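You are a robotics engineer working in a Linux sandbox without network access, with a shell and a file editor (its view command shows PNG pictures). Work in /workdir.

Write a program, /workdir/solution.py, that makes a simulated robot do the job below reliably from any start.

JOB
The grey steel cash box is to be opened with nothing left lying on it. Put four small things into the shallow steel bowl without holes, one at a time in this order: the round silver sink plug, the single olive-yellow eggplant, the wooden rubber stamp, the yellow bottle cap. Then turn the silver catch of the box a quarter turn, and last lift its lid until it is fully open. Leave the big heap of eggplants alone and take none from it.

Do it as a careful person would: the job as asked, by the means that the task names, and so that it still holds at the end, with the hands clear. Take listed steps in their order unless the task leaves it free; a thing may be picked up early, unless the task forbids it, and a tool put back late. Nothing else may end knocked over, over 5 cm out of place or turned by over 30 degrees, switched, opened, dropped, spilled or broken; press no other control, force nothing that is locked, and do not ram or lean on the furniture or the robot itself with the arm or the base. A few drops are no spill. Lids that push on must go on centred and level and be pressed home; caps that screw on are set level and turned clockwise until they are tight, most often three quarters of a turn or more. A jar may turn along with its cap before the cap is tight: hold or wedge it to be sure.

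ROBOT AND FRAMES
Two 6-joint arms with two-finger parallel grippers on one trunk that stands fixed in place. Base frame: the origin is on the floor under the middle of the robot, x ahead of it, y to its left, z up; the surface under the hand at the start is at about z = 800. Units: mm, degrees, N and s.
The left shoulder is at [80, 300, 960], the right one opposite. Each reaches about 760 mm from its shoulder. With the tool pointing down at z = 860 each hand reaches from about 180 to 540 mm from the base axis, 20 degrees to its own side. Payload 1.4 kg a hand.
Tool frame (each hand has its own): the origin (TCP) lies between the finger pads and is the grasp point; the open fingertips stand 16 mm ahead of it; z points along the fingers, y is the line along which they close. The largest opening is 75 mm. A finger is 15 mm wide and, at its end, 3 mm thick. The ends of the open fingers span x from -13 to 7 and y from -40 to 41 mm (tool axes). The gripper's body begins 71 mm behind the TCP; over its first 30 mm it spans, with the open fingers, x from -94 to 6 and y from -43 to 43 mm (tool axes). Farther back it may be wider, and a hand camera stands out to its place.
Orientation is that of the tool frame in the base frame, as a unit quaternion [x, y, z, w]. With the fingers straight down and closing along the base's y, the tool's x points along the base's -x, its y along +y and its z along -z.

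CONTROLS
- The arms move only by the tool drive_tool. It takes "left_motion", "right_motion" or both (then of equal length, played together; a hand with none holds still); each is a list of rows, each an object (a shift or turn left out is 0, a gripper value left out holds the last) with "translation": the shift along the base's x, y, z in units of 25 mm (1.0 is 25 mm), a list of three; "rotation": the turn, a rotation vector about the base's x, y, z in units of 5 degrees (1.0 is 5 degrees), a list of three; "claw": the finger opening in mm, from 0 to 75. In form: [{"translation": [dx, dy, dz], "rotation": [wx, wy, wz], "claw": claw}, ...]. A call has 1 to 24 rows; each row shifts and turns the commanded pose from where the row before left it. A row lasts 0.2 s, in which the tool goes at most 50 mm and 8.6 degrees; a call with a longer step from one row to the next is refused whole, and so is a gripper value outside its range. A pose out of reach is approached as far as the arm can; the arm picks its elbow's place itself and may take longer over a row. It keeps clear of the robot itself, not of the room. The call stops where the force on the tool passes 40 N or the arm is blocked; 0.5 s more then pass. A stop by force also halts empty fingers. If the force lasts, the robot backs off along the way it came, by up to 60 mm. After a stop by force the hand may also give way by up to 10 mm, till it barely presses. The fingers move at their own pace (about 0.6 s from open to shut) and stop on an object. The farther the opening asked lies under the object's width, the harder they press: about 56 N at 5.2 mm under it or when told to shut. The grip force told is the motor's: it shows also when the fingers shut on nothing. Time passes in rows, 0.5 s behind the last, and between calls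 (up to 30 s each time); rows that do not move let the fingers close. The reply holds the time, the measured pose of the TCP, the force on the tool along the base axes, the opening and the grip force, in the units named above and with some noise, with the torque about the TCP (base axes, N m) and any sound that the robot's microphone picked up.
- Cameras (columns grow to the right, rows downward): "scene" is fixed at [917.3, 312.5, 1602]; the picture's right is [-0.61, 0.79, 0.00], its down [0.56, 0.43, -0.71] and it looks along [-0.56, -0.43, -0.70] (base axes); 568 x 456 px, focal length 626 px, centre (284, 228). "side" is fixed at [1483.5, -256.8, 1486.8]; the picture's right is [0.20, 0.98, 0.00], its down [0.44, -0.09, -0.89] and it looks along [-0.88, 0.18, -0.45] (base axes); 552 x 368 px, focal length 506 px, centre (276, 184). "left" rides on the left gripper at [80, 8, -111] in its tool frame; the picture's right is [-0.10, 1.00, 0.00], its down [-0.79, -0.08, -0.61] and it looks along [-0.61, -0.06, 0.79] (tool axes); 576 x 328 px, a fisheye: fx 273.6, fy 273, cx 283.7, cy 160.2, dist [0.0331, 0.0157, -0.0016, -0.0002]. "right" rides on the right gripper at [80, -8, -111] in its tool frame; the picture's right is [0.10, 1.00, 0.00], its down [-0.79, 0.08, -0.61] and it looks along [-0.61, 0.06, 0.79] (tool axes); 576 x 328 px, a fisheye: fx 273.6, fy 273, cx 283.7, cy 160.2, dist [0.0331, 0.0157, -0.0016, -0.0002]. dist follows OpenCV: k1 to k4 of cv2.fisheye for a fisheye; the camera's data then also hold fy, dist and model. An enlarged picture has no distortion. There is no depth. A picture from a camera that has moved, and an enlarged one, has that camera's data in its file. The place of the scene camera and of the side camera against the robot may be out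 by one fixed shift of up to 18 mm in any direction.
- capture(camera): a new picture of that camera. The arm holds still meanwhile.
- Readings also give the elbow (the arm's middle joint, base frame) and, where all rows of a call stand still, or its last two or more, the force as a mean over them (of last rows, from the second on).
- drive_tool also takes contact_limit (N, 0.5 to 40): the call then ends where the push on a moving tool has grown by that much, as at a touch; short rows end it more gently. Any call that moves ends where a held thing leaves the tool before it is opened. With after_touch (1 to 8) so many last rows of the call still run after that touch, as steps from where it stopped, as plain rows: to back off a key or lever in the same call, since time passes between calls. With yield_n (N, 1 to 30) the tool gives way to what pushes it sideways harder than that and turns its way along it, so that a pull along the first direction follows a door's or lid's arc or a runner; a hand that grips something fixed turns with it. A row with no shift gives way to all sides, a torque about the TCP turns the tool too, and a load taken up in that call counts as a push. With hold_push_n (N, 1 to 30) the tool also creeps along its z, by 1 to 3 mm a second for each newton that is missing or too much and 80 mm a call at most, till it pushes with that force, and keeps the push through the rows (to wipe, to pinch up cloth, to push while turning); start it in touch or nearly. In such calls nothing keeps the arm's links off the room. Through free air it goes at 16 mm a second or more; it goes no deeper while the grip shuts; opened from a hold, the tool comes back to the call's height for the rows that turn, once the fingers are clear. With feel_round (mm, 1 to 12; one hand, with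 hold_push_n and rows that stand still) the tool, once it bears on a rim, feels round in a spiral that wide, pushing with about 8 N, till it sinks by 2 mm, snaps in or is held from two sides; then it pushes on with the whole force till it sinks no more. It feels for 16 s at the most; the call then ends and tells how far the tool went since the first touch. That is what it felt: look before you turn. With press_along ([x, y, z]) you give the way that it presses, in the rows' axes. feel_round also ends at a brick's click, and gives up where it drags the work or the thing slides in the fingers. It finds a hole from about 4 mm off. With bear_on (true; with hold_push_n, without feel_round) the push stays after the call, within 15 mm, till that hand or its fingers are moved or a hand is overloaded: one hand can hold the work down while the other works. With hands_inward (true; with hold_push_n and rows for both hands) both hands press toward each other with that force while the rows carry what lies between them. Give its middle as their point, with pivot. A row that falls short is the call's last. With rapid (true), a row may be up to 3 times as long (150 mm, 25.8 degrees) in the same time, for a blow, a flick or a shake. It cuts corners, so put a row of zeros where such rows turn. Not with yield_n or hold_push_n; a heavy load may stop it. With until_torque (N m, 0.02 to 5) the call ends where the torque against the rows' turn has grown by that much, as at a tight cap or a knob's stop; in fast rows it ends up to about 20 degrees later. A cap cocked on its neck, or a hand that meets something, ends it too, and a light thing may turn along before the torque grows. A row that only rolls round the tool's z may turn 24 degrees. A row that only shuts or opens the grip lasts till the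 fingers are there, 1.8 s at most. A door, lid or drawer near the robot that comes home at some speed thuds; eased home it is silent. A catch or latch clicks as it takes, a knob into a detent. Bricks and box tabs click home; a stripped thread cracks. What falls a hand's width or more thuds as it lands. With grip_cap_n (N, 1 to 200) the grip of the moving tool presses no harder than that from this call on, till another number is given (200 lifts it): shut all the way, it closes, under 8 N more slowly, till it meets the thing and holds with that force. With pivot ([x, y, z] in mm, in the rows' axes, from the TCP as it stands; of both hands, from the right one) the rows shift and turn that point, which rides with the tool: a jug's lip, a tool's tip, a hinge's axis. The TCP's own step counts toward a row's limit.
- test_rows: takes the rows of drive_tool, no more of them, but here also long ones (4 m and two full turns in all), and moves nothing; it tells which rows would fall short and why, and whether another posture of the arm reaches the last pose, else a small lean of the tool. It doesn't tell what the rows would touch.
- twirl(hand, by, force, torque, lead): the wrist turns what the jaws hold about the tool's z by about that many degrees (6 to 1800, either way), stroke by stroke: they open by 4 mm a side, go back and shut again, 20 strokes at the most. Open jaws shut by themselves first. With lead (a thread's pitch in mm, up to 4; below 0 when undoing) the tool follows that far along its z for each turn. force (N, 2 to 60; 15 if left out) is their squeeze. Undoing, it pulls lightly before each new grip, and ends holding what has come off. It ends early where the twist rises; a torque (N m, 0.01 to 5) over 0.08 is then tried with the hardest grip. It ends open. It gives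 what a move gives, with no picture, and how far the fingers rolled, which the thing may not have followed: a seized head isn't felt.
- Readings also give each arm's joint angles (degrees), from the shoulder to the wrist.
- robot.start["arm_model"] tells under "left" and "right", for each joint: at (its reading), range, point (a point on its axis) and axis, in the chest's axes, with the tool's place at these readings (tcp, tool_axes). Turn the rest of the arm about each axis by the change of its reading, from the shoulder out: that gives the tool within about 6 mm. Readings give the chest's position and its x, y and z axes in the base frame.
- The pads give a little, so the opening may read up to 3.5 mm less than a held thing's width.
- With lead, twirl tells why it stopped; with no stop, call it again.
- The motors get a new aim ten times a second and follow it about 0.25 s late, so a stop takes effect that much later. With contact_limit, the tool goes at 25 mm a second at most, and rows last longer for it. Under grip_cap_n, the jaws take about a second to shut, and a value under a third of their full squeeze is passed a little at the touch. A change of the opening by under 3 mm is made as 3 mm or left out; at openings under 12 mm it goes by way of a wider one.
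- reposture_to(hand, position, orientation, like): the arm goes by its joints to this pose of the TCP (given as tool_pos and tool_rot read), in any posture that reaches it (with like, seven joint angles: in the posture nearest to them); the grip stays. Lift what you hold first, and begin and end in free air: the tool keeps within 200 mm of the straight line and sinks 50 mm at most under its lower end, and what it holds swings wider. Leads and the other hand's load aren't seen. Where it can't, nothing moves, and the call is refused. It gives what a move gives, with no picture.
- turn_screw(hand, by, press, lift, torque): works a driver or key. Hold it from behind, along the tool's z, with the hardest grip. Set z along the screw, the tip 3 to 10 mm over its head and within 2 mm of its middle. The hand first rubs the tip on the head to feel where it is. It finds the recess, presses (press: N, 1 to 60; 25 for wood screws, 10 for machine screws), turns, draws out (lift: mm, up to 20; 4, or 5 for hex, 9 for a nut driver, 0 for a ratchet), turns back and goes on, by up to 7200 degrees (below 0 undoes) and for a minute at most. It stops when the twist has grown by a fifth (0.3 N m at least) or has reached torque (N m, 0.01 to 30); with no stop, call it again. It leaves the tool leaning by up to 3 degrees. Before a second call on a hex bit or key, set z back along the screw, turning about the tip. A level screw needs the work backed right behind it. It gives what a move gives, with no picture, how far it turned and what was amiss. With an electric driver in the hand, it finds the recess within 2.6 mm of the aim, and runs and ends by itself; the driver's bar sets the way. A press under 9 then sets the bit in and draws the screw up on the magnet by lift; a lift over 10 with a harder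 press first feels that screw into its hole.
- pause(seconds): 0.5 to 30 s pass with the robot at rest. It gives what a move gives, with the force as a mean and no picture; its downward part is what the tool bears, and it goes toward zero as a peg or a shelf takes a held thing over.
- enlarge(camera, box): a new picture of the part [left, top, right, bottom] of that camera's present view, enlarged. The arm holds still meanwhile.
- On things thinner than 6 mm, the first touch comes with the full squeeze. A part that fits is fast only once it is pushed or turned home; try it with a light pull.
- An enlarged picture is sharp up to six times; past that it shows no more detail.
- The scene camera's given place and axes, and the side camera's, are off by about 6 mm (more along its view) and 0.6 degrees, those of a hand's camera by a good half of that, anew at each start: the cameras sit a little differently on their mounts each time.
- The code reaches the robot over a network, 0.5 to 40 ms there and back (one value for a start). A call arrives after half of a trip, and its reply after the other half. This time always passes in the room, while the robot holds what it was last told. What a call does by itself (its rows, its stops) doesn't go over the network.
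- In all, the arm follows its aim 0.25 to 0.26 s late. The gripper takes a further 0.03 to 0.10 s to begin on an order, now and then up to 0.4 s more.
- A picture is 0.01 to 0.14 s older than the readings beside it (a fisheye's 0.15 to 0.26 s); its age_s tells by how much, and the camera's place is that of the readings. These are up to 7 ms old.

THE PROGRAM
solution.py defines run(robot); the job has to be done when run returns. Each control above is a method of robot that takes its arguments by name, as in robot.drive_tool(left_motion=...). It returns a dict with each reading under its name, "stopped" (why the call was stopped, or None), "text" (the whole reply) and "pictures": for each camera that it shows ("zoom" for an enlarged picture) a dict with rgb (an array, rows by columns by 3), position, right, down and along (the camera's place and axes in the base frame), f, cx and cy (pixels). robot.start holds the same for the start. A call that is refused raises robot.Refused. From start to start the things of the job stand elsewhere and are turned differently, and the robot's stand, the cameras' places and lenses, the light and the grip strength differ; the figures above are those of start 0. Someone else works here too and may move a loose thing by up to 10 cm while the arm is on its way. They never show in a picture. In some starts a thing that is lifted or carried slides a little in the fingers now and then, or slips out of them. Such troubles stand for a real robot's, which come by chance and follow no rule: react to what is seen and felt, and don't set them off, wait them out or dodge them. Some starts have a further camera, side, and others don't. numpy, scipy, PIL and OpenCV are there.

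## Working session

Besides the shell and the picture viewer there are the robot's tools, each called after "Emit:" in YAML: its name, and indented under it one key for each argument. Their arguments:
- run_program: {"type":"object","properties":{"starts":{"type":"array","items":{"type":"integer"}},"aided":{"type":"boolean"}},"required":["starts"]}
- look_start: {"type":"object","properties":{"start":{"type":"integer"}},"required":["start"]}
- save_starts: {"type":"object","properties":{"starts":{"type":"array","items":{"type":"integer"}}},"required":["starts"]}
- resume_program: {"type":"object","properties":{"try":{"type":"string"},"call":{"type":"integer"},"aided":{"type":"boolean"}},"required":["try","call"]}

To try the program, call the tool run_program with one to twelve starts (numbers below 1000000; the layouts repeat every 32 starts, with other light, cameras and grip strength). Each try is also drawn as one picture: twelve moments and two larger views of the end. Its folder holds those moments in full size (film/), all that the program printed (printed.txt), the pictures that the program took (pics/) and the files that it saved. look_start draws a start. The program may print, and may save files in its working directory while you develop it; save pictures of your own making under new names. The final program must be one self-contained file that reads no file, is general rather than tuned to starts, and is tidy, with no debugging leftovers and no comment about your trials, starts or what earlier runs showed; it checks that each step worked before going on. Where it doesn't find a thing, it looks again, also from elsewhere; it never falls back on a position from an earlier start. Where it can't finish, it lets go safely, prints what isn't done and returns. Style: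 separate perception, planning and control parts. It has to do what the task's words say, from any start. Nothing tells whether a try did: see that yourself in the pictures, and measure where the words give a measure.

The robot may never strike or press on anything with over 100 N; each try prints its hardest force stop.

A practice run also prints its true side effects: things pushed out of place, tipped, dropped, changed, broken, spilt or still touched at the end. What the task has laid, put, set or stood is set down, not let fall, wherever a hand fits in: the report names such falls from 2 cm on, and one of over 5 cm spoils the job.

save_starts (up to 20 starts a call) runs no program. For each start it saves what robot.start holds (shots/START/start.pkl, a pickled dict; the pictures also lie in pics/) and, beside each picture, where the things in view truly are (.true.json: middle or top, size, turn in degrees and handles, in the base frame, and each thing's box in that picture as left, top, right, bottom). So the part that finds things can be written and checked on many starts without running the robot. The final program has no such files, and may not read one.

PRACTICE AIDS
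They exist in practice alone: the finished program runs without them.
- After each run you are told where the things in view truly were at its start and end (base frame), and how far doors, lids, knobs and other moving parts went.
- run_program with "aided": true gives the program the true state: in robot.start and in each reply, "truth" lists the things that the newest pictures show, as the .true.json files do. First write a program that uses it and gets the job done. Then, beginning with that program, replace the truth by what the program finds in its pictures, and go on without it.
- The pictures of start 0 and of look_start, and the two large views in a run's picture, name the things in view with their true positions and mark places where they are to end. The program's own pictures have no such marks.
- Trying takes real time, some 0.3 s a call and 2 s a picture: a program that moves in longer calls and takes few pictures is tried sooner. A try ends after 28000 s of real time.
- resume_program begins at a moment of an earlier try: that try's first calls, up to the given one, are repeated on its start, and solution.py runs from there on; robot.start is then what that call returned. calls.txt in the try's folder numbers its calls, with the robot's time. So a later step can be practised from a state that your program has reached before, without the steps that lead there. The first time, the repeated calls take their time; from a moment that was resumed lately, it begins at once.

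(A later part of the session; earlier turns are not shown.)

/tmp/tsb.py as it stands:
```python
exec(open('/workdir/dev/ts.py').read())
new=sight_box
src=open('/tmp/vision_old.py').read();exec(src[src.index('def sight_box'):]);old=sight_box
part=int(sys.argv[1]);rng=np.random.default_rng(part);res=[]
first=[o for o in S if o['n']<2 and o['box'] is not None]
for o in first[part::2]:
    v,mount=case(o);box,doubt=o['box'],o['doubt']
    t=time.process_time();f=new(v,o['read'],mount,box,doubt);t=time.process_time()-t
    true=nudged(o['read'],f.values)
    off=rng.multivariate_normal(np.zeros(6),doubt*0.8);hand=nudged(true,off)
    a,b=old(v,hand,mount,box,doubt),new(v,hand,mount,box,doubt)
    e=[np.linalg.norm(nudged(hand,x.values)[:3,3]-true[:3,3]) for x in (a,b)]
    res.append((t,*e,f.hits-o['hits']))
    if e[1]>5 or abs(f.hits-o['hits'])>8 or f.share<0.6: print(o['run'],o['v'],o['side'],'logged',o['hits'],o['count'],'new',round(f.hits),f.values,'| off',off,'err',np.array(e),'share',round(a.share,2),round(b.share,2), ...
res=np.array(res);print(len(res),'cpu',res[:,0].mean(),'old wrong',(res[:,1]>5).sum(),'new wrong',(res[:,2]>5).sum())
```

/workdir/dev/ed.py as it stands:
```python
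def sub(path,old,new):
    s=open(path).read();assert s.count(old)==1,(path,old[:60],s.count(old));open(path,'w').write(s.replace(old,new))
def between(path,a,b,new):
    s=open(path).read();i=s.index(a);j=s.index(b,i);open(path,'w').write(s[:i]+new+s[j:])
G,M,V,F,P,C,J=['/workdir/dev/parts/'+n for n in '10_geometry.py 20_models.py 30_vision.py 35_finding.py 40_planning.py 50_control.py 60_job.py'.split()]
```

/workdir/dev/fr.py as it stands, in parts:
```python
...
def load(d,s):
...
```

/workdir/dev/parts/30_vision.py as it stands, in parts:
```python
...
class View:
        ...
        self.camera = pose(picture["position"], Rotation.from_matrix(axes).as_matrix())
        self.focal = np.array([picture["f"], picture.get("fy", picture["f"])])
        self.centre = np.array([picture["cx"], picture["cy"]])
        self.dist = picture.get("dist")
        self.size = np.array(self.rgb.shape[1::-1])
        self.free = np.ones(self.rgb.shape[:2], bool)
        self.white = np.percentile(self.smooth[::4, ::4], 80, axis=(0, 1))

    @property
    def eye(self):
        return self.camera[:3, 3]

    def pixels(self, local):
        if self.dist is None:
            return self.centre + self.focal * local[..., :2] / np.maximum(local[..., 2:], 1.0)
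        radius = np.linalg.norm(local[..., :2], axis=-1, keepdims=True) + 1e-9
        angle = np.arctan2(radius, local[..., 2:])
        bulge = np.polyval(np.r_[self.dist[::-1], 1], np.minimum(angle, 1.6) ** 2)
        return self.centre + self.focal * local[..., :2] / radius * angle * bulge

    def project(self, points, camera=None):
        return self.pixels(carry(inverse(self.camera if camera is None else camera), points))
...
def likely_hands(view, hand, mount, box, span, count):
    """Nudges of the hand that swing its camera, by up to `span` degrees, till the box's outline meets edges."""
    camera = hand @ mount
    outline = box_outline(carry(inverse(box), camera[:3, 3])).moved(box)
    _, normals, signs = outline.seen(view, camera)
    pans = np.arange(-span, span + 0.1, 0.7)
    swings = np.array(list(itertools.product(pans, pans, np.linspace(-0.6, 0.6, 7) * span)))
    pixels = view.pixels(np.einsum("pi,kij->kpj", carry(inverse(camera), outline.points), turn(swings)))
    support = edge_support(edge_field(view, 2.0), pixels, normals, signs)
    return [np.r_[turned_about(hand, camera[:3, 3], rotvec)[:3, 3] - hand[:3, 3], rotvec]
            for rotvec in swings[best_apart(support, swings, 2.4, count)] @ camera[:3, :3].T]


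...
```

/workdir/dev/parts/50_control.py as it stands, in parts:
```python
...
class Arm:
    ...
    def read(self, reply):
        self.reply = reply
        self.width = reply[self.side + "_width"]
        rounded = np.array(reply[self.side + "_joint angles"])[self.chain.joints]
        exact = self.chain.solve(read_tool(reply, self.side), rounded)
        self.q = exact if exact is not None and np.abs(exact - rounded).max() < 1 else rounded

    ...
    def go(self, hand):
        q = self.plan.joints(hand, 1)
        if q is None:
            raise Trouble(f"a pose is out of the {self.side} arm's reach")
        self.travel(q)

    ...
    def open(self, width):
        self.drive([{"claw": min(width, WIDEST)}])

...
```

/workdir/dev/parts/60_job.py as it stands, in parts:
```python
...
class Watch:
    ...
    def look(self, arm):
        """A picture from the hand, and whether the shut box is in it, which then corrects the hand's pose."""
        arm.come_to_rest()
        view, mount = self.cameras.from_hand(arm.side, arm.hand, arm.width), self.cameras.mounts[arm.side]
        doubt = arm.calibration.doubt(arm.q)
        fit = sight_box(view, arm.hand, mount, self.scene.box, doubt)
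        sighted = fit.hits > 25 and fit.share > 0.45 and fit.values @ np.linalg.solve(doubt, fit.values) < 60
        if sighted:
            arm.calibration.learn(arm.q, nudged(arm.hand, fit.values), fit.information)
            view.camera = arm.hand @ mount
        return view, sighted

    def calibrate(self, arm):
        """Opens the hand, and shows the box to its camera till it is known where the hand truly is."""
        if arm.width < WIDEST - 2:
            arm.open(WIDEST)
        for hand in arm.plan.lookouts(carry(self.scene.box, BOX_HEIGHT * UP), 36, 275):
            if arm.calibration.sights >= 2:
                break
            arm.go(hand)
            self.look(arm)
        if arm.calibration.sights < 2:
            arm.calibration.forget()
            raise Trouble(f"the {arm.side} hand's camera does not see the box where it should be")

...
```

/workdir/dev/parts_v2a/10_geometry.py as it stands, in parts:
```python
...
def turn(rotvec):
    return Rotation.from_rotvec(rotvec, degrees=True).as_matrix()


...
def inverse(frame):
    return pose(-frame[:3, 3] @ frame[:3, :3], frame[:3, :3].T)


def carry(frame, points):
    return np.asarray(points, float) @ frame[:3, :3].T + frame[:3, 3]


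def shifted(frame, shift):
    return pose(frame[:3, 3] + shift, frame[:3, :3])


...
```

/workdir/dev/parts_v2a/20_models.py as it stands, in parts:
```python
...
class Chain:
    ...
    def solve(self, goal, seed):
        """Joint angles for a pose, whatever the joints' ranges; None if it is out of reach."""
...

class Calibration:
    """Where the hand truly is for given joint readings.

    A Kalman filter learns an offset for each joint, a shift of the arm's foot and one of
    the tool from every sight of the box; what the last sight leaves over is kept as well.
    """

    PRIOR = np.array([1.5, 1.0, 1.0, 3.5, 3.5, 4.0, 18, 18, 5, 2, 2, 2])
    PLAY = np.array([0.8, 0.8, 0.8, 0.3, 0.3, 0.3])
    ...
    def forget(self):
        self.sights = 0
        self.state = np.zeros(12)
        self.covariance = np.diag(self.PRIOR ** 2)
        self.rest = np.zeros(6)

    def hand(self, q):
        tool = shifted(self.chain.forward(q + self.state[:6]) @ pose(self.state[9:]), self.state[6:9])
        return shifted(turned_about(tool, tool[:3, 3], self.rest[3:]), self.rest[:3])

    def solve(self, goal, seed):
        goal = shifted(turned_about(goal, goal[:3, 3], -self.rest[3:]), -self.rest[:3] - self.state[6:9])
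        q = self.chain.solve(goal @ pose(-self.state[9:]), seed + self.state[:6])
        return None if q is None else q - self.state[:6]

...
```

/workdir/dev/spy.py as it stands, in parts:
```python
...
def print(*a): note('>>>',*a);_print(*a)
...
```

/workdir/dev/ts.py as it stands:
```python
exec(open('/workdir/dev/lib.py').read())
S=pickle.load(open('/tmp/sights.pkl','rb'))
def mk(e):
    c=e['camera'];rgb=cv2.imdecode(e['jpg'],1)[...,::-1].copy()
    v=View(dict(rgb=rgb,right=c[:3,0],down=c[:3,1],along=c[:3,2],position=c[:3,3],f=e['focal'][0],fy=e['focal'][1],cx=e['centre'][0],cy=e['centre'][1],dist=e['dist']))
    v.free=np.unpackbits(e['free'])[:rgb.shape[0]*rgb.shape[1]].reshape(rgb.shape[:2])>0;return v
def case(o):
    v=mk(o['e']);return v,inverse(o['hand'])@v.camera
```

```bash
cd /workdir; cat > /tmp/e4.py <<'E'
exec(open('/workdir/dev/ed.py').read())
sub(V,'''view.pixels(np.einsum("pi,kij->kpj", carry(inverse(camera), outline.points), turn(swings)))''','''view.pixels(carry(inverse(camera), outline.points) @ turn(swings))''')
sub(J,'''        sighted = fit.hits > 25 and fit.share > 0.45 and fit.values @ np.linalg.solve(doubt, fit.values) < 60
''','''        least = 0.45 if arm.calibration.trusted else 0.55
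        sighted = fit.hits > 25 and fit.share > least and fit.values @ np.linalg.solve(doubt, fit.values) < 60
''')
sub(J,'''"""Opens the hand, and shows the box to its camera till it is known where the hand truly is."""''','''"""Opens the hand, and shows the box to its camera till two sights in a row agree on where it is."""''')
sub(J,'''            if arm.calibration.sights >= 2:
                break
            arm.go(hand)
            self.look(arm)
        if arm.calibration.sights < 2:
''','''            if arm.calibration.trusted:
                break
            arm.go(hand)
            if not self.look(arm)[1]:
                arm.calibration.forget()
        if not arm.calibration.trusted:
''')
sub(G,'''    def hand(self, q):
        tool = shifted(''','''    @property
    def trusted(self):
        return self.sights >= 2

    def hand(self, q):
        tool = shifted(''')
E
python /tmp/e4.py; cp -r dev/parts /tmp/parts_snapshot
export OMP_NUM_THREADS=1 OPENBLAS_NUM_THREADS=1; nohup python /tmp/tsb.py 0 > /tmp/a0.txt 2>&1 &
sleep 1; cd /workdir; for r in 029_start3099 029_start4000 029_start4005 029_start4004; do echo "=== $r"; grep -n -E "!!!|>>>|truth|\] (pick|set_down|give_back|seek)|grip |find_thing|<= (check|grasp)|settle" runs/$r/log.txt | awk '/!!!/{p=1} p' | cut -c1-150 | head -48; done
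```

```text
=== 029_start3099
71:!!! drop eggplant row 0 of 12 [ 567.6 -199.7  997.6] [ 520.9 -216.4  800. ]
72:      [truth] eggplant [ 564. -186. 1006.] -> [ 535. -252.  819.] tilt 91
75:>>> Trouble: the right arm stopped short: injected slip.
76:[53 t98] give_back right
84:[59 t107] seek eggplant False
94:    find_thing v20 eggplant . [ 569.4 -202.2  975.9] 130 . => [ 539.1 -253.4  803.7] yaw 0.5 up 1.00 s 0.77
100:    <= grasp [ 537.1 -252.5  823.9] lean 10 cost 19
101:[62 t109] pick right eggplant [ 537.1 -252.5  823.9] lean 10 cost 19
105:    <= check_things [-2.2 -0.7 -0.5]
107:    settle right [ 534.9 -253.2  823.4] err [-0.4 -0.1  0.3] F [0.3 0.5 0.5]
108:    grip right 30.2 7.5 [ 533.9 -253.3  822.3]
109:      [truth] eggplant [ 535. -251.  819.] -> [ 535. -251.  842.] tilt 90
111:      [truth] eggplant [ 535. -251.  842.] -> [ 556. -209.  867.] tilt 92
115:    <= check_bowl ([ 1.5 -2.  -1.4], 1.31)
116:[73 t132] set_down right [ 561.5 -207.5  821.1]
117:      [truth] eggplant [ 556. -209.  867.] -> [ 556. -210.  819.] tilt 90
118:      [truth] eggplant [ 556. -210.  819.] -> [ 560. -210.  828.] tilt 91
119:      [truth] eggplant [ 560. -210.  828.] -> [ 557. -210.  829.] tilt 91
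120:    settle right [ 561.5 -207.5  833.1] err [-1.   0.7  1.5] F [-1.7 -0.7 -1.3]
121:      [truth] eggplant [ 557. -210.  829.] -> [ 559. -210.  819.] tilt 91
134:    <= grasp [451.8  58.7 929.3] lean 25 cost 25
135:[84 t153] pick right stamp [451.8  58.7 929.3] lean 25 cost 25
139:    <= check_things [-1.1 -1.3 -0.7]
141:    settle right [450.7  57.4 928.5] err [ 0.2 -1.  -2.1] F [1.4 0.5 2.6]
142:    grip right 30.2 16.2 [451.   56.3 926.2]
143:      [truth] rubber stamp [454.  53. 906.] -> [453.  52. 931.] tilt 0
145:      [truth] rubber stamp [453.  52. 931.] -> [ 542. -253.  880.] tilt 1
149:    <= check_bowl ([-2.9 -5.5 -2.1], 0.22)
150:[100 t185] set_down right [ 534.  -259.3  860.2]
151:      [truth] rubber stamp [ 542. -254.  880.] -> [ 544. -261.  855.] tilt 1
152:    settle right [ 534.  -259.3  872.2] err [ 0.3 -1.   1.3] F [-0.2  0.4  0.7]
153:      [truth] rubber stamp [ 544. -261.  854.] -> [ 543. -261.  847.] tilt 1
154:      [truth] rubber stamp [ 543. -261.  847.] -> [ 544. -261.  843.] tilt 0
167:    <= grasp [337.3  52.2 885.1] lean 10 cost 10
168:[111 t203] pick right cap [337.3  52.2 885.1] lean 10 cost 10
172:    <= check_things [-0.7 -1.  -0.3]
174:    settle right [336.6  51.2 884.7] err [-0.2  0.4  0.7] F [ 0.2 -0.4  2.5]
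175:    grip right 31.4 5.3 [335.9  51.9 885.3]
176:      [truth] lid [341.  46. 874.] -> [340.  46. 895.] tilt 1
178:!!! drop cap row 14 of 24 [ 466.6 -161.1  923.4] [ 520.9 -216.5  800. ]
179:      [truth] lid [340.  46. 895.] -> [ 407. -163.  806.] tilt 0
182:>>> Trouble: the right arm stopped short: injected slip.
183:[121 t232] give_back right
191:[127 t241] seek cap False
199:    find_thing v33 cap . [ 459.  -170.2  928.2] 130 . => [ 400.8 -155.9  800. ] yaw -1.2 up 1.00 s 0.83
205:    <= grasp [ 397.5 -156.4  819.5] lean 10 cost 14
206:[130 t243] pick right cap [ 397.5 -156.4  819.5] lean 10 cost 14
210:    <= check_things [0.  0.1 0. ]
=== 029_start4000
36:!!! drop plug row 12 of 22 [ 492.6 -146.2  941.6] [ 509.6 -198.   800. ]
37:      [truth] plug [445.  31. 905.] -> [ 480. -144.  837.] tilt 46
38:      [truth] scale bowl [ 503. -208.  822.] -> [ 502. -205.  822.] tilt 0
40:>>> Trouble: the right arm stopped short: injected slip.
41:[33 t54] give_back right
49:[39 t63] seek plug False
58:    find_thing v16 plug . [ 495.2 -168.1  936.3] 130 . => [ 482.5 -122.9  826.7] yaw 23.5 up 0.71 s 0.75
64:    <= grasp [ 487.9 -139.   849.2] lean 10 cost 10
65:[42 t66] pick right plug [ 487.9 -139.   849.2] lean 10 cost 10
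69:    <= check_things [2.5 1.1 0.1]
71:    settle right [ 490.5 -138.   849.3] err [-0.8  0.5 -1.1] F [-1.  -0.7 -1.5]
72:    grip right 19.6 16.7 [ 489.6 -137.6  848.2]
73:      [truth] plug [ 480. -144.  837.] -> [ 479. -145.  859.] tilt 46
75:      [truth] plug [ 479. -145.  859.] -> [ 488. -184.  881.] tilt 46
79:    <= check_bowl ([ 3.9 -0.9 -1.2], 0.72)
80:[57 t96] set_down right [ 500.4 -179.5  845. ]
81:      [truth] plug [ 488. -184.  881.] -> [ 490. -184.  847.] tilt 46
82:    settle right [ 500.4 -179.5  857. ] err [-0.7 -0.8 -0. ] F [0.1 0.3 0.4]
83:      [truth] plug [ 490. -184.  847.] -> [ 490. -185.  837.] tilt 46
84:      [truth] plug [ 490. -185.  837.] -> [ 492. -179.  817.] tilt 0
93:[65 t113] seek plug True
94:    find_thing v22 plug . [ 497.5 -162.9  823.6] 130 . => [ 497.4 -169.   803.7] yaw 0.9 up 1.00 s 0.85
100:    <= grasp [443.7 157.9 885.9] lean 35 cost 37
101:[68 t115] pick right eggplant [443.7 157.9 885.9] lean 35 cost 37
106:    <= check_things [ 0.9 -0.   0.3]
108:    settle right [444.5 157.8 886.2] err [ 0.7 -0.6  1. ] F [-1.6 -1.6  0.4]
109:    grip right 30.1 6.8 [445.5 157.  886.5]
110:      [truth] eggplant [437. 145. 894.] -> [435. 143. 914.] tilt 13
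112:      [truth] eggplant [435. 143. 914.] -> [ 551. -190.  989.] tilt 12
113:      [truth] eggplant [ 551. -190.  989.] -> [ 551. -191.  882.] tilt 13
117:    <= check_bowl ([-0.1 -2.3 -3.3], 0.00)
118:[81 t146] set_down right [ 552.8 -181.3  818.1]
119:      [truth] eggplant [ 551. -191.  882.] -> [ 546. -189.  841.] tilt 14
120:    settle right [ 552.8 -181.3  830.1] err [-1.  -1.3 -2.8] F [ 3.8  1.  -1.4]
121:      [truth] eggplant [ 545. -191.  839.] -> [ 547. -191.  836.] tilt 14
122:      [truth] eggplant [ 547. -191.  836.] -> [ 560. -199.  830.] tilt 34
124:      [truth] eggplant [ 560. -199.  830.] -> [ 563. -219.  822.] tilt 80
132:[91 t165] seek eggplant True
133:    find_thing v28 eggplant . [ 555.8 -179.3  798.9] 130 . => [ 563.2 -198.5  803.7] yaw 0.5 up 1.00 s 0.46
137:    find_thing v29 eggplant . [ 555.8 -179.3  798.9] 130 . => [ 563.3 -198.4  803.9] yaw -0.7 up 1.00 s 0.80
142:    <= grasp [515.2 112.5 928.6] lean 45 cost 45
143:[98 t178] pick right stamp [515.2 112.5 928.6] lean 45 cost 45
147:    <= check_things [-1.  -0.2 -0.9]
149:    settle right [514.3 112.3 927.8] err [-0.4 -0.4 -0.4] F [2.5 1.3 0.4]
150:    grip right 30.2 14.6 [513.9 111.8 927.4]
151:      [truth] rubber stamp [504. 103. 906.] -> [504. 102. 934.] tilt 0
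153:      [truth] rubber stamp [504. 102. 934.] -> [ 513. -235.  892.] tilt 0
157:    <= check_bowl ([ 0.2 -3.2 -3.5], 0.00)
=== 029_start4005
36:!!! drop plug row 15 of 23 [ 572.4 -208.2  927.1] [ 586.6 -229.7  800. ]
37:      [truth] plug [497.  32. 905.] -> [ 579. -201.  817.] tilt 0
40:>>> Trouble: the right arm stopped short: injected slip.
41:[30 t49] give_back right
49:[36 t58] seek plug False
57:    find_thing v16 plug . [ 574.1 -207.1  908.4] 130 . => [ 576.1 -208.8  803.7] yaw -0.2 up 1.00 s 0.80
63:    <= grasp [ 572.4 -209.5  831.8] lean 20 cost 20
64:[39 t60] pick right plug [ 572.4 -209.5  831.8] lean 20 cost 20
68:    <= check_things [-4.9  4.2 -1.4]
70:    settle right [ 567.4 -205.3  830.4] err [ 0.3 -0.5  0.1] F [ 0.1 -0.3  1.7]
71:    grip right 19.8 16.3 [ 567.8 -205.6  829.8]
72:      [truth] plug [ 578. -199.  818.] -> [ 575. -199.  839.] tilt 1
74:      [truth] plug [ 575. -199.  839.] -> [ 580. -200.  859.] tilt 0
78:    <= check_bowl ([-4.6  2.1 -0.6], 0.00)
79:[50 t82] set_down right [ 566.7 -204.6  830.6]
80:      [truth] plug [ 580. -200.  860.] -> [ 579. -198.  833.] tilt 0
81:      [truth] plug [ 579. -198.  833.] -> [ 577. -199.  830.] tilt 0
82:    settle right [ 566.7 -204.6  842.6] err [ 0.1 -0.8 -0.4] F [-0.1 -0.2 -0.1]
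83:      [truth] plug [ 579. -199.  828.] -> [ 579. -199.  817.] tilt 0
96:    <= grasp [482.2 139.4 885.3] lean 45 cost 45
97:[59 t99] pick right eggplant [482.2 139.4 885.3] lean 45 cost 45
102:    <= check_things [-0.6  0.5 -0. ]
104:    settle right [481.6 139.9 885.3] err [-0.6  0.1  0.7] F [-4.7 -4.6 -0.2]
105:    grip right 30.0 6.6 [480.8 141.  885.9]
106:      [truth] eggplant [485. 147. 894.] -> [485. 148. 916.] tilt 11
108:      [truth] eggplant [485. 148. 916.] -> [ 638. -188.  993.] tilt 12
109:!!! drop eggplant row 9 of 12 [ 631.5 -219.6  850.8] [ 586.5 -229.2  800. ]
110:      [truth] eggplant [ 638. -188.  993.] -> [ 615. -200.  823.] tilt 69
112:>>> Trouble: the right arm stopped short: injected slip.
113:[70 t132] give_back right
121:[76 t142] seek eggplant False
130:    find_thing v25 eggplant . [ 630.1 -219.5  866. ] 130 . => [ 624.6 -210.9  803.7] yaw -1.6 up 1.00 s 0.83
136:    <= grasp [ 621.3 -211.4  822.9] lean 30 cost 34
137:[79 t144] pick right eggplant [ 621.3 -211.4  822.9] lean 30 cost 34
141:    <= check_things [-3.3  1.3 -1.4]
143:    settle right [ 618.1 -210.1  821.5] err [ 0.1 -0.1  0.4] F [-3.4 -0.5  1.9]
144:    grip right 30.0 7.3 [ 617.7 -210.7  821.9]
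145:      [truth] eggplant [ 614. -200.  822.] -> [ 612. -201.  842.] tilt 72
147:      [truth] eggplant [ 612. -201.  842.] -> [ 628. -206.  874.] tilt 74
151:    <= check_bowl ([-2.2  0.9 -0.6], 0.41)
152:[92 t169] set_down right [ 628.7 -217.4  821.6]
153:      [truth] eggplant [ 628. -206.  874.] -> [ 625. -206.  835.] tilt 74
154:    settle right [ 628.7 -217.4  833.6] err [1.6 0.6 1.3] F [2.1 0.3 1.4]
155:      [truth] eggplant [ 626. -206.  835.] -> [ 625. -207.  826.] tilt 73
156:      [truth] eggplant [ 625. -207.  826.] -> [ 624. -206.  821.] tilt 78
169:    <= grasp [551.9  95.4 928.5] lean 50 cost 51
170:[104 t190] pick right stamp [551.9  95.4 928.5] lean 50 cost 51
174:    <= check_things [ 0.5 -0.4  0.1]
=== 029_start4004
37:!!! drop plug row 11 of 21 [ 530.8 -149.   940.4] [ 552.  -196.6  800. ]
38:      [truth] plug [443.  29. 902.] -> [ 496. -142.  837.] tilt 45
40:>>> Trouble: the right arm stopped short: injected slip.
41:[33 t51] give_back right
49:[39 t60] seek plug False
59:    find_thing v16 plug . [ 535.7 -164.6  933.3] 130 . => [ 504.3 -126.8  841.9] yaw 46.5 up 0.72 s 0.74
65:    <= grasp [ 513.2 -136.5  864.6] lean 10 cost 10
66:[42 t64] pick right plug [ 513.2 -136.5  864.6] lean 10 cost 10
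70:>>> Trouble: the plug is not seen where it was.
71:[45 t71] give_back right
84:    <= grasp [ 513.2 -136.6  864.6] lean 10 cost 10
85:[50 t79] pick right plug [ 513.2 -136.6  864.6] lean 10 cost 10
89:    <= check_things [-4.1  4.5 -1.3]
91:      [truth] plug [ 496. -142.  837.] -> [ 500. -142.  838.] tilt 49
92:    settle right [ 509.1 -132.1  863.2] err [ 0.6 -0.7 -2.3] F [-1.6 -0.2  0.1]
93:      [truth] plug [ 502. -140.  837.] -> [ 510. -137.  835.] tilt 39
94:      [truth] scale bowl [ 541. -190.  822.] -> [ 542. -187.  822.] tilt 0
95:    grip right 0.0 36.0 [ 511.7 -132.9  861. ]
96:>>> Trouble: the fingers closed to 0 mm, which is not on the plug.
97:[60 t101] give_back right
107:[65 t109] seek plug True
108:    find_thing v24 plug . [ 506.  -123.4  841.9] 130 . => [ 519.  -145.8  832. ] yaw -135.5 up -0.83 s 0.74
114:    <= grasp [ 515.3 -141.8  835.1] lean 20 cost 45
115:[68 t114] pick right plug [ 515.3 -141.8  835.1] lean 20 cost 45
119:    <= check_things [-0.8  2.3 -0.8]
121:    settle right [ 514.5 -139.5  834.3] err [ 0.9 -0.8  1.3] F [ 0.6 -0.1  5.9]
122:    grip right 65.0 18.9 [ 515.5 -139.3  834.2]
123:      [truth] plug [ 514. -140.  832.] -> [ 511. -140.  849.] tilt 30
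125:      [truth] plug [ 511. -140.  849.] -> [ 541. -153.  870.] tilt 29
129:    <= check_bowl ([ 0.6  0.9 -0.1], 1.39)
130:[82 t141] set_down right [ 542.4 -166.   833.7]
131:      [truth] plug [ 541. -153.  870.] -> [ 545. -154.  849.] tilt 28
132:      [truth] plug [ 545. -154.  849.] -> [ 544. -157.  842.] tilt 29
133:    settle right [ 542.4 -166.   845.7] err [-0.3 -0.4 -1. ] F [-1.3 -0.2  0.3]
134:      [truth] plug [ 544. -157.  842.] -> [ 544. -156.  834.] tilt 29
135:      [truth] plug [ 544. -156.  834.] -> [ 533. -160.  817.] tilt 0
145:[90 t156] seek plug True
146:    find_thing v30 plug . [ 547.6 -162.6  830.7] 130 . => [ 541.9 -168.4  803.7] yaw 1.1 up 1.00 s 0.90
151:    <= grasp [443.5 142.2 885.9] lean 35 cost 35
152:[92 t156] pick right eggplant [443.5 142.2 885.9] lean 35 cost 35
157:    <= check_things [ 0.1 -0.8 -0.4]
159:    settle right [443.6 141.4 885.6] err [0.4 0.  1.6] F [0.3 1.3 0.6]
160:    grip right 30.4 5.7 [443.1 140.5 887.1]
161:      [truth] eggplant [436. 146. 894.] -> [433. 143. 916.] tilt 13
163:      [truth] eggplant [433. 143. 916.] -> [ 588. -163. 1007.] tilt 13
164:!!! drop eggplant row 7 of 11 [ 598.9 -170.9  862.9] [ 552.2 -190.5  800. ]
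165:      [truth] eggplant [ 588. -163. 1007.] -> [ 591. -160.  831.] tilt 8
167:>>> Trouble: the right arm stopped short: injected slip.Traceback (most recent call last):
  File "/tmp/e4.py", line 20, in <module>
    sub(G,'''    def hand(self, q):
    ~~~^^^^^^^^^^^^^^^^^^^^^^^^^^^^
            tool = shifted(''','''    @property
            ^^^^^^^^^^^^^^^^^^^^^^^^^^^^^^^^^^^
    ...<3 lines>...
        def hand(self, q):
        ^^^^^^^^^^^^^^^^^^
            tool = shifted(''')
            ^^^^^^^^^^^^^^^^^^^
  File "<string>", line 2, in sub
AssertionError: ('/workdir/dev/parts/10_geometry.py', '    def hand(self, q):\n        tool = shifted(', 0)
```

```bash
cd /workdir; grep -ln "class Calibration" dev/parts/*; cat > /tmp/e5.py <<'E'
exec(open('/workdir/dev/ed.py').read())
import glob
f=[p for p in glob.glob('/workdir/dev/parts/*.py') if 'class Calibration' in open(p).read()][0]
sub(f,'''    def hand(self, q):
        tool = shifted(''','''    @property
    def trusted(self):
        return self.sights >= 2

    def hand(self, q):
        tool = shifted(''')
E
python /tmp/e5.py; for r in 023 024 025 026 027; do echo == $r; ls runs/${r}_start2033 | tr '\n' ' '; echo; grep -E "truth|\] (pick|set_down)|grip |>>>" runs/${r}_start2033/log.txt | cut -c1-130 | head -16; done; cat /tmp/a0.txt
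```

```text
dev/parts/20_models.py
== 023
calls.txt film film.png pics printed.txt solution.py 
== 024
calls.txt film film.png pics printed.txt solution.py 
== 025
calls.txt film film.png printed.txt solution.py 
== 026
calls.pkl calls.txt film film.png log.txt pics printed.txt solution.py views.pkl 
>>> .py", line 1019, in arm_room
== 027
calls.pkl calls.txt film film.png log.txt pics printed.txt solution.py views.pkl 
[14 t69] pick right plug [ 598.  -213.9  849.5] lean 20 cost 20
    grip right 20.2 17.7 [ 597.7 -217.7  849.3]
      [truth] plug [ 584. -200.  838.] -> [ 582. -202.  858.] tilt 47
      [truth] plug [ 582. -202.  858.] -> [ 588. -231.  882.] tilt 47
[28 t93] set_down right [ 600.7 -253.3  848.3]
      [truth] plug [ 588. -231.  882.] -> [ 586. -236.  852.] tilt 47
      [truth] plug [ 586. -236.  852.] -> [ 586. -237.  848.] tilt 47
      [truth] plug [ 587. -238.  846.] -> [ 584. -238.  845.] tilt 47
      [truth] plug [ 584. -238.  845.] -> [ 589. -237.  841.] tilt 47
      [truth] plug [ 589. -237.  841.] -> [ 589. -222.  823.] tilt 9grep: runs/023_start2033/log.txt: No such file or directory
grep: runs/024_start2033/log.txt: No such file or directory
grep: runs/025_start2033/log.txt: No such file or directory
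```

```bash
cd /workdir; sed -n 1,166p dev/parts/35_finding.py; grep -n -E "!!!|>>>|truth|\] (pick|set_down|give_back|seek)|grip |find_thing|<= (check|grasp)|settle" runs/029_start4004/log.txt | awk '/drop eggplant/{p=1} p' | cut -c1-150 | head -24
```

```text
# ======================================================================================
# Perception, part 2: finding the box, the bowl and the small things in a picture.
# ======================================================================================

@dataclass
class Finding:
    """A pose, and from 0 to 1 how well the picture bears it out."""
    frame: np.ndarray = None
    score: float = 0.0


def best_of(findings):
    return max(findings, key=lambda finding: finding.score, default=Finding())


def edge_tensor(image, faint):
    """For each pixel (cos 2a, sin 2a) of its edge's normal, at full length on a clear edge."""
    across, down = (np.atleast_3d(cv2.Sobel(image, -1, *order)) / 8 for order in ((1, 0), (0, 1)))
    tensor = np.dstack([(across ** 2 - down ** 2).mean(2), 2 * (across * down).mean(2)])
    return tensor / (cv2.dilate(np.linalg.norm(tensor, axis=2), np.ones((3, 3)))[..., None] + faint ** 2)


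def sweep(view, parts, poses, colour, centre, reach, step, count):
    """Slides a shape's silhouette, in each of some poses, over the level round `centre`.

    Gives the poses, at places apart, where the picture best shows its edges and its colour.
    """
    shapes = [placed(shifted(frame, centre), parts) for frame in poses]
    points = np.vstack([np.vstack(shape) for shape in shapes])
    shadow = view.eye + (points - view.eye) * (centre[2] - view.eye[2]) / np.minimum(points[:, 2:] - view.eye[2], -20)
    rim, inner = int(min(np.abs(shadow - centre).max(), 250) / step) + 4, int(reach / step)
    level = view.levelled(centre, inner + rim, step)
    edges = edge_tensor(np.log(level.smooth + 20), 0.014) * level.free[..., None]
    likeness = np.where(level.free, level.likeness(colour), 0.3).astype(np.float32)
    scores, window = [], np.s_[inner:inner + 2 * rim + 1]
    for shape in shapes:
        mask = level.silhouette(shape)[window, window].astype(np.float32)
        kernel = edge_tensor(cv2.GaussianBlur(mask, (0, 0), 0.8), 0.1)
        scores.append(cv2.matchTemplate(edges, kernel, cv2.TM_CCORR) * cv2.matchTemplate(likeness, mask, cv2.TM_CCORR)
                      / max(np.linalg.norm(kernel, axis=2).sum() * mask.sum(), 1))
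    scores, marks = np.reshape(scores, (len(poses), -1)), np.arange(-inner, inner + 1) * step
    shifts = np.stack(np.meshgrid(marks, -marks, 0), -1).reshape(-1, 3)
    return [shifted(poses[scores[:, i].argmax()], centre + shifts[i])
            for i in best_apart(scores.max(0), shifts, 5 * step, count)]


def fit_pose(view, outline_from, frame, doubt, first):
    """Fits a pose to edges at most `first` mm away; `doubt` is in mm for its shift, degrees for its turn."""
    scale = view.scale(frame[:3, 3])
    fit = fit_outline(view, outline_from, lambda values: inverse(nudged(frame, values)) @ view.camera,
                      np.zeros(6), np.diag(np.square(doubt) + 1e-6),
                      np.round(np.geomspace(max(first * scale, 2.5), 2, 4)), np.clip(0.55 * scale, 0.9, 1.6))
    frame = nudged(frame, fit.values)
    whole = len(outline_from(carry(inverse(frame), view.eye)).points)
    return Finding(frame, fit.hits / max(fit.count, 0.6 * whole))


def fit_near(view, outline_from, frame, doubt, first):
    """The best fit from starting places all over the doubt."""
    marks = [(0, -1.2 * spread, 1.2 * spread) if spread > first / 2 else (0,) for spread in doubt[:3]]
    return best_of(fit_pose(view, outline_from, shifted(frame, shift), doubt, first)
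                   for shift in itertools.product(*marks))


def fit_box(view, frame, doubt=(8, 8, 0, 0, 0, 4)):
    return best_of(fit_pose(view, box_outline, frame, doubt, first) for first in (9, 2))


def find_box(view, centre, reach):
    """The shut box as the camera has it, which may be a little off the table and off level."""
    lid, poses = cuboid(np.r_[-BOX_HALF, 0], np.r_[BOX_HALF, 0]), [standing((0, 0, 0), yaw) for yaw in range(0, 180, 3)]
    frames = sweep(view, [lid], poses, BOX_COLOUR, np.r_[centre[:2], TABLE_Z + BOX_HEIGHT], reach, 3.0, 8)
    return best_of(fit_box(view, frame @ standing(-BOX_HEIGHT * UP, back), (10, 10, 10, 0.6, 0.6, 5))
                   for frame in frames for back in (0, 180))


def face_box(view, frame, catch_angle):
    """The box fitted closely, and turned the way round in which its tab and its catch are seen."""
    front = [LID_PARTS[1], *placed(standing(CATCH_PIVOT, catch_angle), CATCH_PARTS)]

    def front_shown(way):
        return fit_pose(view, lambda eye: contour(front, eye, 2.0), way.frame, (0.7, 0.7, 0.7, 0, 0, 0), 2).score

    ways = [fit_box(view, frame @ standing((0, 0, 0), back), (3, 3, 3, 0.3, 0.3, 1)) for back in (0, 180)]
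    return max(ways, key=lambda way: way.score + front_shown(way))


def fit_open_box(view, scene):
    """The box by its body alone."""
    view = view.without(placed(scene.lid(), LID_PARTS), 4)
    return fit_near(view, lambda eye: contour(BOX_PARTS, eye), scene.box, (6, 6, 0, 0, 0, 3), 6)


def fit_bowl(view, place, doubt=(5, 5, 1, 0, 0, 0)):
    rim = ring(BOWL_RADIUS, BOWL_HEIGHT, 120)
    outline = Outline(rim, np.cross(UP, unit(rim * [1, 1, 0])), np.zeros_like(rim))
    return fit_near(view, lambda eye: outline, pose(place), doubt, 6)


def find_bowl(view, centre, reach):
    frames = sweep(view, [ring(BOWL_RADIUS, 0, 60)], [np.eye(4)], ANY_COLOUR,
                   np.r_[centre[:2], TABLE_Z + BOWL_HEIGHT], reach, 3.0, 6)
    return best_of(fit_bowl(view, frame[:3, 3] - BOWL_HEIGHT * UP) for frame in frames)


def fit_thing(view, shape, frame, doubt=(4, 4, 0)):
    """Fits a small thing near a pose to the picture's edges; the score also counts its colour."""
    tilt = 0 if upright(frame) else 4
    found = fit_near(view, lambda eye: contour(shape.parts, eye), frame, (*doubt, tilt, tilt, 8), 3.5)
    inside = view.silhouette(placed(found.frame, shape.parts)) & view.free
    return Finding(found.frame, found.score * view.likeness(shape.colour)[inside].sum() / max(inside.sum(), 1))


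def unhidden(view, scene, frame):
    """The view without the box and the bowl, where these stand between the camera and a thing on the table."""
    foot = frame[:3, 3]
    if scene.floor(foot) > TABLE_Z:
        return view
    return view.without([part for part in (*placed(scene.box, BOX_PARTS + LID_PARTS), BOWL_PART + scene.bowl)
                         if (part.mean(0) - foot)[:2] @ (view.eye - foot)[:2] > 0])


def find_thing(view, shape, scene, centre, reach, possible):
    """A small thing on the box, in the bowl or on the table, in a pose that is `possible`; in doubt, upright."""
    def findings(rests, part, z):
        for rough in sweep(part, shape.parts, rests, shape.colour, np.r_[centre[:2], z], reach, 2.5, 6):
            spot = carry(rough, shape.points.mean(0))
            spot[2] = scene.floor(spot)
            if abs(spot[2] - z) < 25 and possible(rough):
                for frame in filter(possible, sweep(part, shape.parts, rests, shape.colour, spot, 18, 1.5, 2)):
                    found = fit_thing(unhidden(part, scene, frame), shape, frame)
                    yield Finding(found.frame, found.score * (1 if upright(frame) else 0.9))

    beside_box, best = view.without(placed(scene.box, BOX_PARTS + LID_PARTS)), Finding()
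    for rests in shape.rests():
        if best.score < shape.clear:
            best = best_of([best, *findings(rests, view, TABLE_Z + BOX_HEIGHT), *findings(rests, beside_box, TABLE_Z)])
    return best


def least_shift(point, eye, seen):
    """The shift, level rather than up or down, that brings a point onto the line of sight to where it is seen."""
    sight, shift = unit(seen - eye), seen - point
    weighted = sight * [1, 1, 2.5]
    return shift - sight * (shift @ weighted) / (sight @ weighted)


def find_angle(view, box, parts, pivot, axis, angles):
    """The angle of some parts, given about their pivot, that turn about an axis of the box; and its score."""
    view = copy.copy(view)
    view.camera = inverse(box) @ view.camera
    size = np.abs(np.vstack(parts)).max()
    found = best_of(fit_pose(view, lambda eye: contour(parts, eye, size / 25), pose(pivot, turn(angle * axis)),
                             np.r_[0.7, 0.7, 0.7, 5 * np.abs(axis)], size / 20) for angle in angles)
    return turn_between(np.eye(4), found.frame) @ axis, found.score


def find_catch_angle(view, box):
    return find_angle(view, box, CATCH_PARTS, CATCH_PIVOT, UP, range(0, 91, 6))


def find_lid_angle(view, box):
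    return find_angle(view, box, [part - HINGE for part in LID_PARTS], HINGE, np.array([0, -1.0, 0]), range(0, 101, 4))

164:!!! drop eggplant row 7 of 11 [ 598.9 -170.9  862.9] [ 552.2 -190.5  800. ]
165:      [truth] eggplant [ 588. -163. 1007.] -> [ 591. -160.  831.] tilt 8
167:>>> Trouble: the right arm stopped short: injected slip.
168:[106 t195] give_back right
169:      [truth] eggplant [ 591. -160.  831.] -> [ 592. -164.  831.] tilt 14
178:[112 t204] seek eggplant False
189:    find_thing v35 eggplant . [ 600.  -171.5  871.9] 130 . => [ 601.7 -170.7  803.7] yaw -0.2 up 1.00 s 0.74
195:    <= grasp [ 599.  -171.4  824.8] lean 20 cost 24
196:[115 t207] pick right eggplant [ 599.  -171.4  824.8] lean 20 cost 24
200:    <= check_things [-2.1 -0.2 -0.8]
202:      [truth] plug [ 533. -160.  817.] -> [ 539. -157.  817.] tilt 0
203:      [truth] scale bowl [ 542. -185.  822.] -> [ 547. -181.  822.] tilt 0
204:      [truth] eggplant [ 592. -164.  831.] -> [ 597. -163.  831.] tilt 14
205:    settle right [ 596.9 -171.6  824. ] err [ 1.7  0.4 -0.9] F [-2.9 -0.7  1.9]
206:    grip right 27.3 3.6 [ 598.5 -170.7  822.1]
207:      [truth] eggplant [ 597. -162.  831.] -> [ 598. -162.  863.] tilt 14
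209:      [truth] eggplant [ 598. -162.  863.] -> [ 602. -164.  880.] tilt 15
213:    <= check_bowl ([ 4.6  1.3 -0.7], 0.00)
214:[130 t234] set_down right [ 603.7 -171.   820.7]
215:      [truth] eggplant [ 602. -164.  880.] -> [ 597. -164.  831.] tilt 13
216:      [truth] eggplant [ 597. -164.  831.] -> [ 602. -162.  837.] tilt 14
217:      [truth] eggplant [ 601. -163.  836.] -> [ 604. -163.  845.] tilt 14
218:      [truth] eggplant [ 604. -163.  845.] -> [ 600. -164.  841.] tilt 14
219:    settle right [ 603.7 -171.   832.7] err [-2.1 -0.2  0.2] F [-1.5 -0.8 -0.8]
```

```bash
cd /workdir; python - <<'E'
import pickle,numpy as np
np.set_printoptions(suppress=True,precision=1,linewidth=200)
L=pickle.load(open('runs/029_start4004/calls.pkl','rb'))
for i in list(range(98,109))+list(range(116,140)):
    n,kw,r,T=L[i]
    if 't' not in r: print(i,n);continue
    e=T['eggplant']
    print(i,len(kw.get('right_motion',[])),np.array(r['right_tool_pos']),'F',np.array(r['right_contact_force']),'w',r['right_width'],'g',r['right_grip_force'],kw.get('grip_cap_n',''),e['centre'],[l for l in r['text'].split('\n') if not l.startswith(('left','right','chest','t:','truth'))])
E
cat /tmp/a0.txt; grep -n -E "!!!|>>>" runs/029_start4002/log.txt runs/029_start4005/log.txt runs/029_start4006/log.txt runs/029_start4003/log.txt | cut -c1-170
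```

```text
98 8 [434.7 157.1 892.7] F [0.6 0.2 1.8] w 56.2 g 0.0  [437.0, 146.0, 894.0] []
99 7 [433.9 154.  891.3] F [0.5 1.5 1.2] w 56.2 g 0.0  [437.0, 146.0, 894.0] []
100 4 [433.9 154.  891.3] F [1.  1.2 1.9] w 56.2 g 0.2  [437.0, 146.0, 894.0] []
101 4 [433.9 154.  891.3] F [0.3 1.3 0.6] w 56.2 g 0.1  [437.0, 146.0, 894.0] []
102 3 [433.  153.1 891.2] F [-4.1 -5.9  0.4] w 30.4 g 5.7 6.0 [436.0, 146.0, 894.0] []
103 8 [430.2 149.6 913.3] F [-4.4 -4.7 -1.1] w 30.2 g 5.8  [433.0, 143.0, 916.0] []
104 24 [ 588.6 -161.  1002.2] F [-0.1  0.1 -1.5] w 30.2 g 4.5  [588.0, -163.0, 1007.0] []
105 13 [ 592.4 -160.9  875.7] F [-0.4 -0.3  2. ] w 2.1 g 7.1  [591.0, -160.0, 831.0] []
106 3 [ 592.4 -160.9  875.7] F [-1.3  1.1  2.5] w 2.1 g 7.0  [591.0, -160.0, 831.0] []
107 1 [ 592.4 -161.   875.7] F [0.1 0.3 1.2] w 17.9 g 0.0  [592.0, -164.0, 831.0] []
108 9 [ 589.3 -162.3  892.8] F [ 0.  -0.5 -2.6] w 17.9 g 0.1  [592.0, -164.0, 831.0] []
116 2 [ 577.  -155.2  884.8] F [-3.9 -1.9  1.2] w 74.9 g 0.0  [592.0, -164.0, 831.0] []
117 3 [ 577.  -155.2  884.8] F [-3.9 -0.7  0.6] w 74.9 g 0.0  [592.0, -164.0, 831.0] []
118 capture
119 1 [ 578.1 -155.1  881.7] F [-7.8 -2.8 -0.8] w 57.5 g 0.1  [592.0, -164.0, 831.0] []
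120 11 [ 573.7 -165.6  822.8] F [-5.3  0.   2.6] w 57.5 g 0.1  [592.0, -164.0, 831.0] []
121 9 [ 590.8 -162.1  824.7] F [-7.9 -2.3  1.2] w 57.5 g 0.1  [597.0, -163.0, 831.0] []
122 4 [ 590.7 -162.3  824.6] F [-7.1 -1.1  1.9] w 57.5 g 0.2  [597.0, -163.0, 831.0] []
123 4 [ 590.5 -162.4  824.5] F [-7.4 -1.5  1.3] w 57.5 g 0.2  [597.0, -163.0, 831.0] []
124 4 [ 590.6 -162.2  824.6] F [-2.9 -0.7  1.9] w 57.5 g 0.1  [597.0, -163.0, 831.0] []
125 3 [ 590.5 -161.7  823.6] F [-6.  -0.8  0.3] w 27.3 g 3.6 6.0 [597.0, -162.0, 831.0] []
126 9 [ 592.  -161.6  856.2] F [-8.5 -2.  -0.7] w 27.3 g 3.5  [598.0, -162.0, 863.0] []
127 4 [ 596.  -163.7  872.7] F [-2.3 -1.3  0.5] w 27.3 g 4.0  [602.0, -164.0, 880.0] []
128 3 [ 596.  -163.7  872.7] F [-2.6  0.1  0.4] w 27.3 g 4.6  [602.0, -164.0, 880.0] []
129 capture
130 14 [ 590.7 -162.9  823.6] F [5.5 0.9 4.5] w 27.3 g 3.6  [597.0, -164.0, 831.0] []
131 9 [ 596.1 -161.1  830.2] F [-4.2 -1.4 -1. ] w 27.3 g 4.3  [602.0, -162.0, 837.0] []
132 7 [ 595.1 -162.1  829.9] F [ 1.1 -0.3 -2.1] w 27.3 g 3.6  [601.0, -163.0, 836.0] []
133 4 [ 597.5 -161.2  838.5] F [ 1.6  1.3 -1.7] w 27.3 g 3.3  [604.0, -163.0, 845.0] []
134 8 [ 593.5 -162.2  834.3] F [-1.5 -0.8 -0.8] w 27.3 g 4.0  [600.0, -164.0, 841.0] []
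135 8 [ 599.3 -160.9  829.1] F [-6.5 -1.1  0.7] w 27.3 g 3.6  [605.0, -162.0, 837.0] []
136 1 [ 598.9 -160.2  829.7] F [ 0.  -0.5  0.4] w 43.2 g 0.0  [579.0, -162.0, 820.0] []
137 11 [ 597.  -160.5  875.9] F [-2.1  0.3 -1.2] w 43.2 g 0.2  [576.0, -159.0, 818.0] []
138 24 [ 273.2 -507.4  976.3] F [ 2.7 -1.7  1.1] w 43.2 g 0.1  [576.0, -159.0, 818.0] []
139 2 [ 273.2 -507.4  976.3] F [ 2.4 -0.4  0.1] w 43.2 g 0.1  [576.0, -159.0, 818.0] []
runs/029_start4002/log.txt:79:!!! drop eggplant row 0 of 9 [ 626.6 -193.2  948.6] [ 574.1 -205.   800. ]
runs/029_start4002/log.txt:83:>>> Trouble: the right arm stopped short: injected slip.
runs/029_start4002/log.txt:154:!!! drop stamp row 15 of 24 [ 596.7 -195.6  945.9] [ 574.  -206.2  800. ]
runs/029_start4002/log.txt:158:>>> Trouble: the right arm stopped short: injected slip.
runs/029_start4002/log.txt:260:>>> Trouble: no hand has a way to take the stamp.
runs/029_start4002/log.txt:277:>>> Trouble: no hand has a way to take the stamp.
runs/029_start4002/log.txt:294:>>> Trouble: no hand has a way to take the stamp.
runs/029_start4002/log.txt:311:>>> Trouble: no hand has a way to take the stamp.
runs/029_start4002/log.txt:407:>>> Not done: set down the stamp that fell into the bowl.
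runs/029_start4005/log.txt:36:!!! drop plug row 15 of 23 [ 572.4 -208.2  927.1] [ 586.6 -229.7  800. ]
runs/029_start4005/log.txt:40:>>> Trouble: the right arm stopped short: injected slip.
runs/029_start4005/log.txt:109:!!! drop eggplant row 9 of 12 [ 631.5 -219.6  850.8] [ 586.5 -229.2  800. ]
runs/029_start4005/log.txt:112:>>> Trouble: the right arm stopped short: injected slip.
runs/029_start4005/log.txt:270:>>> Trouble: the right arm stopped short: out of reach.
runs/029_start4005/log.txt:293:>>> The job is done.
runs/029_start4006/log.txt:110:!!! drop stamp row 17 of 24 [ 641.5 -222.8  947.9] [ 637.9 -220.7  800. ]
runs/029_start4006/log.txt:115:>>> Trouble: the right arm stopped short: injected slip.
runs/029_start4006/log.txt:210:>>> Trouble: the stamp is not seen where it was.
runs/029_start4006/log.txt:302:!!! drop cap row 17 of 24 [ 565.2 -186.7  937.1] [ 619.8 -221.7  800. ]
runs/029_start4006/log.txt:305:>>> Trouble: the right arm stopped short: injected slip.
runs/029_start4006/log.txt:337:>>> Trouble: the cap is not seen where it was.
runs/029_start4006/log.txt:442:>>> The job is done.
runs/029_start4003/log.txt:78:!!! drop eggplant row 6 of 13 [ 550.5 -218.1  831.7] [ 515.7 -229.1  800. ]
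runs/029_start4003/log.txt:81:>>> Trouble: the right arm stopped short: injected slip.
runs/029_start4003/log.txt:154:!!! drop stamp row 12 of 24 [ 561.3 -171.   961.1] [ 518.  -228.4  800. ]
runs/029_start4003/log.txt:158:>>> Trouble: the right arm stopped short: injected slip.
runs/029_start4003/log.txt:256:>>> Trouble: the stamp is not seen where it was.
runs/029_start4003/log.txt:413:>>> Trouble: the cap is not seen where it was.
runs/029_start4003/log.txt:526:>>> The job is done.
```

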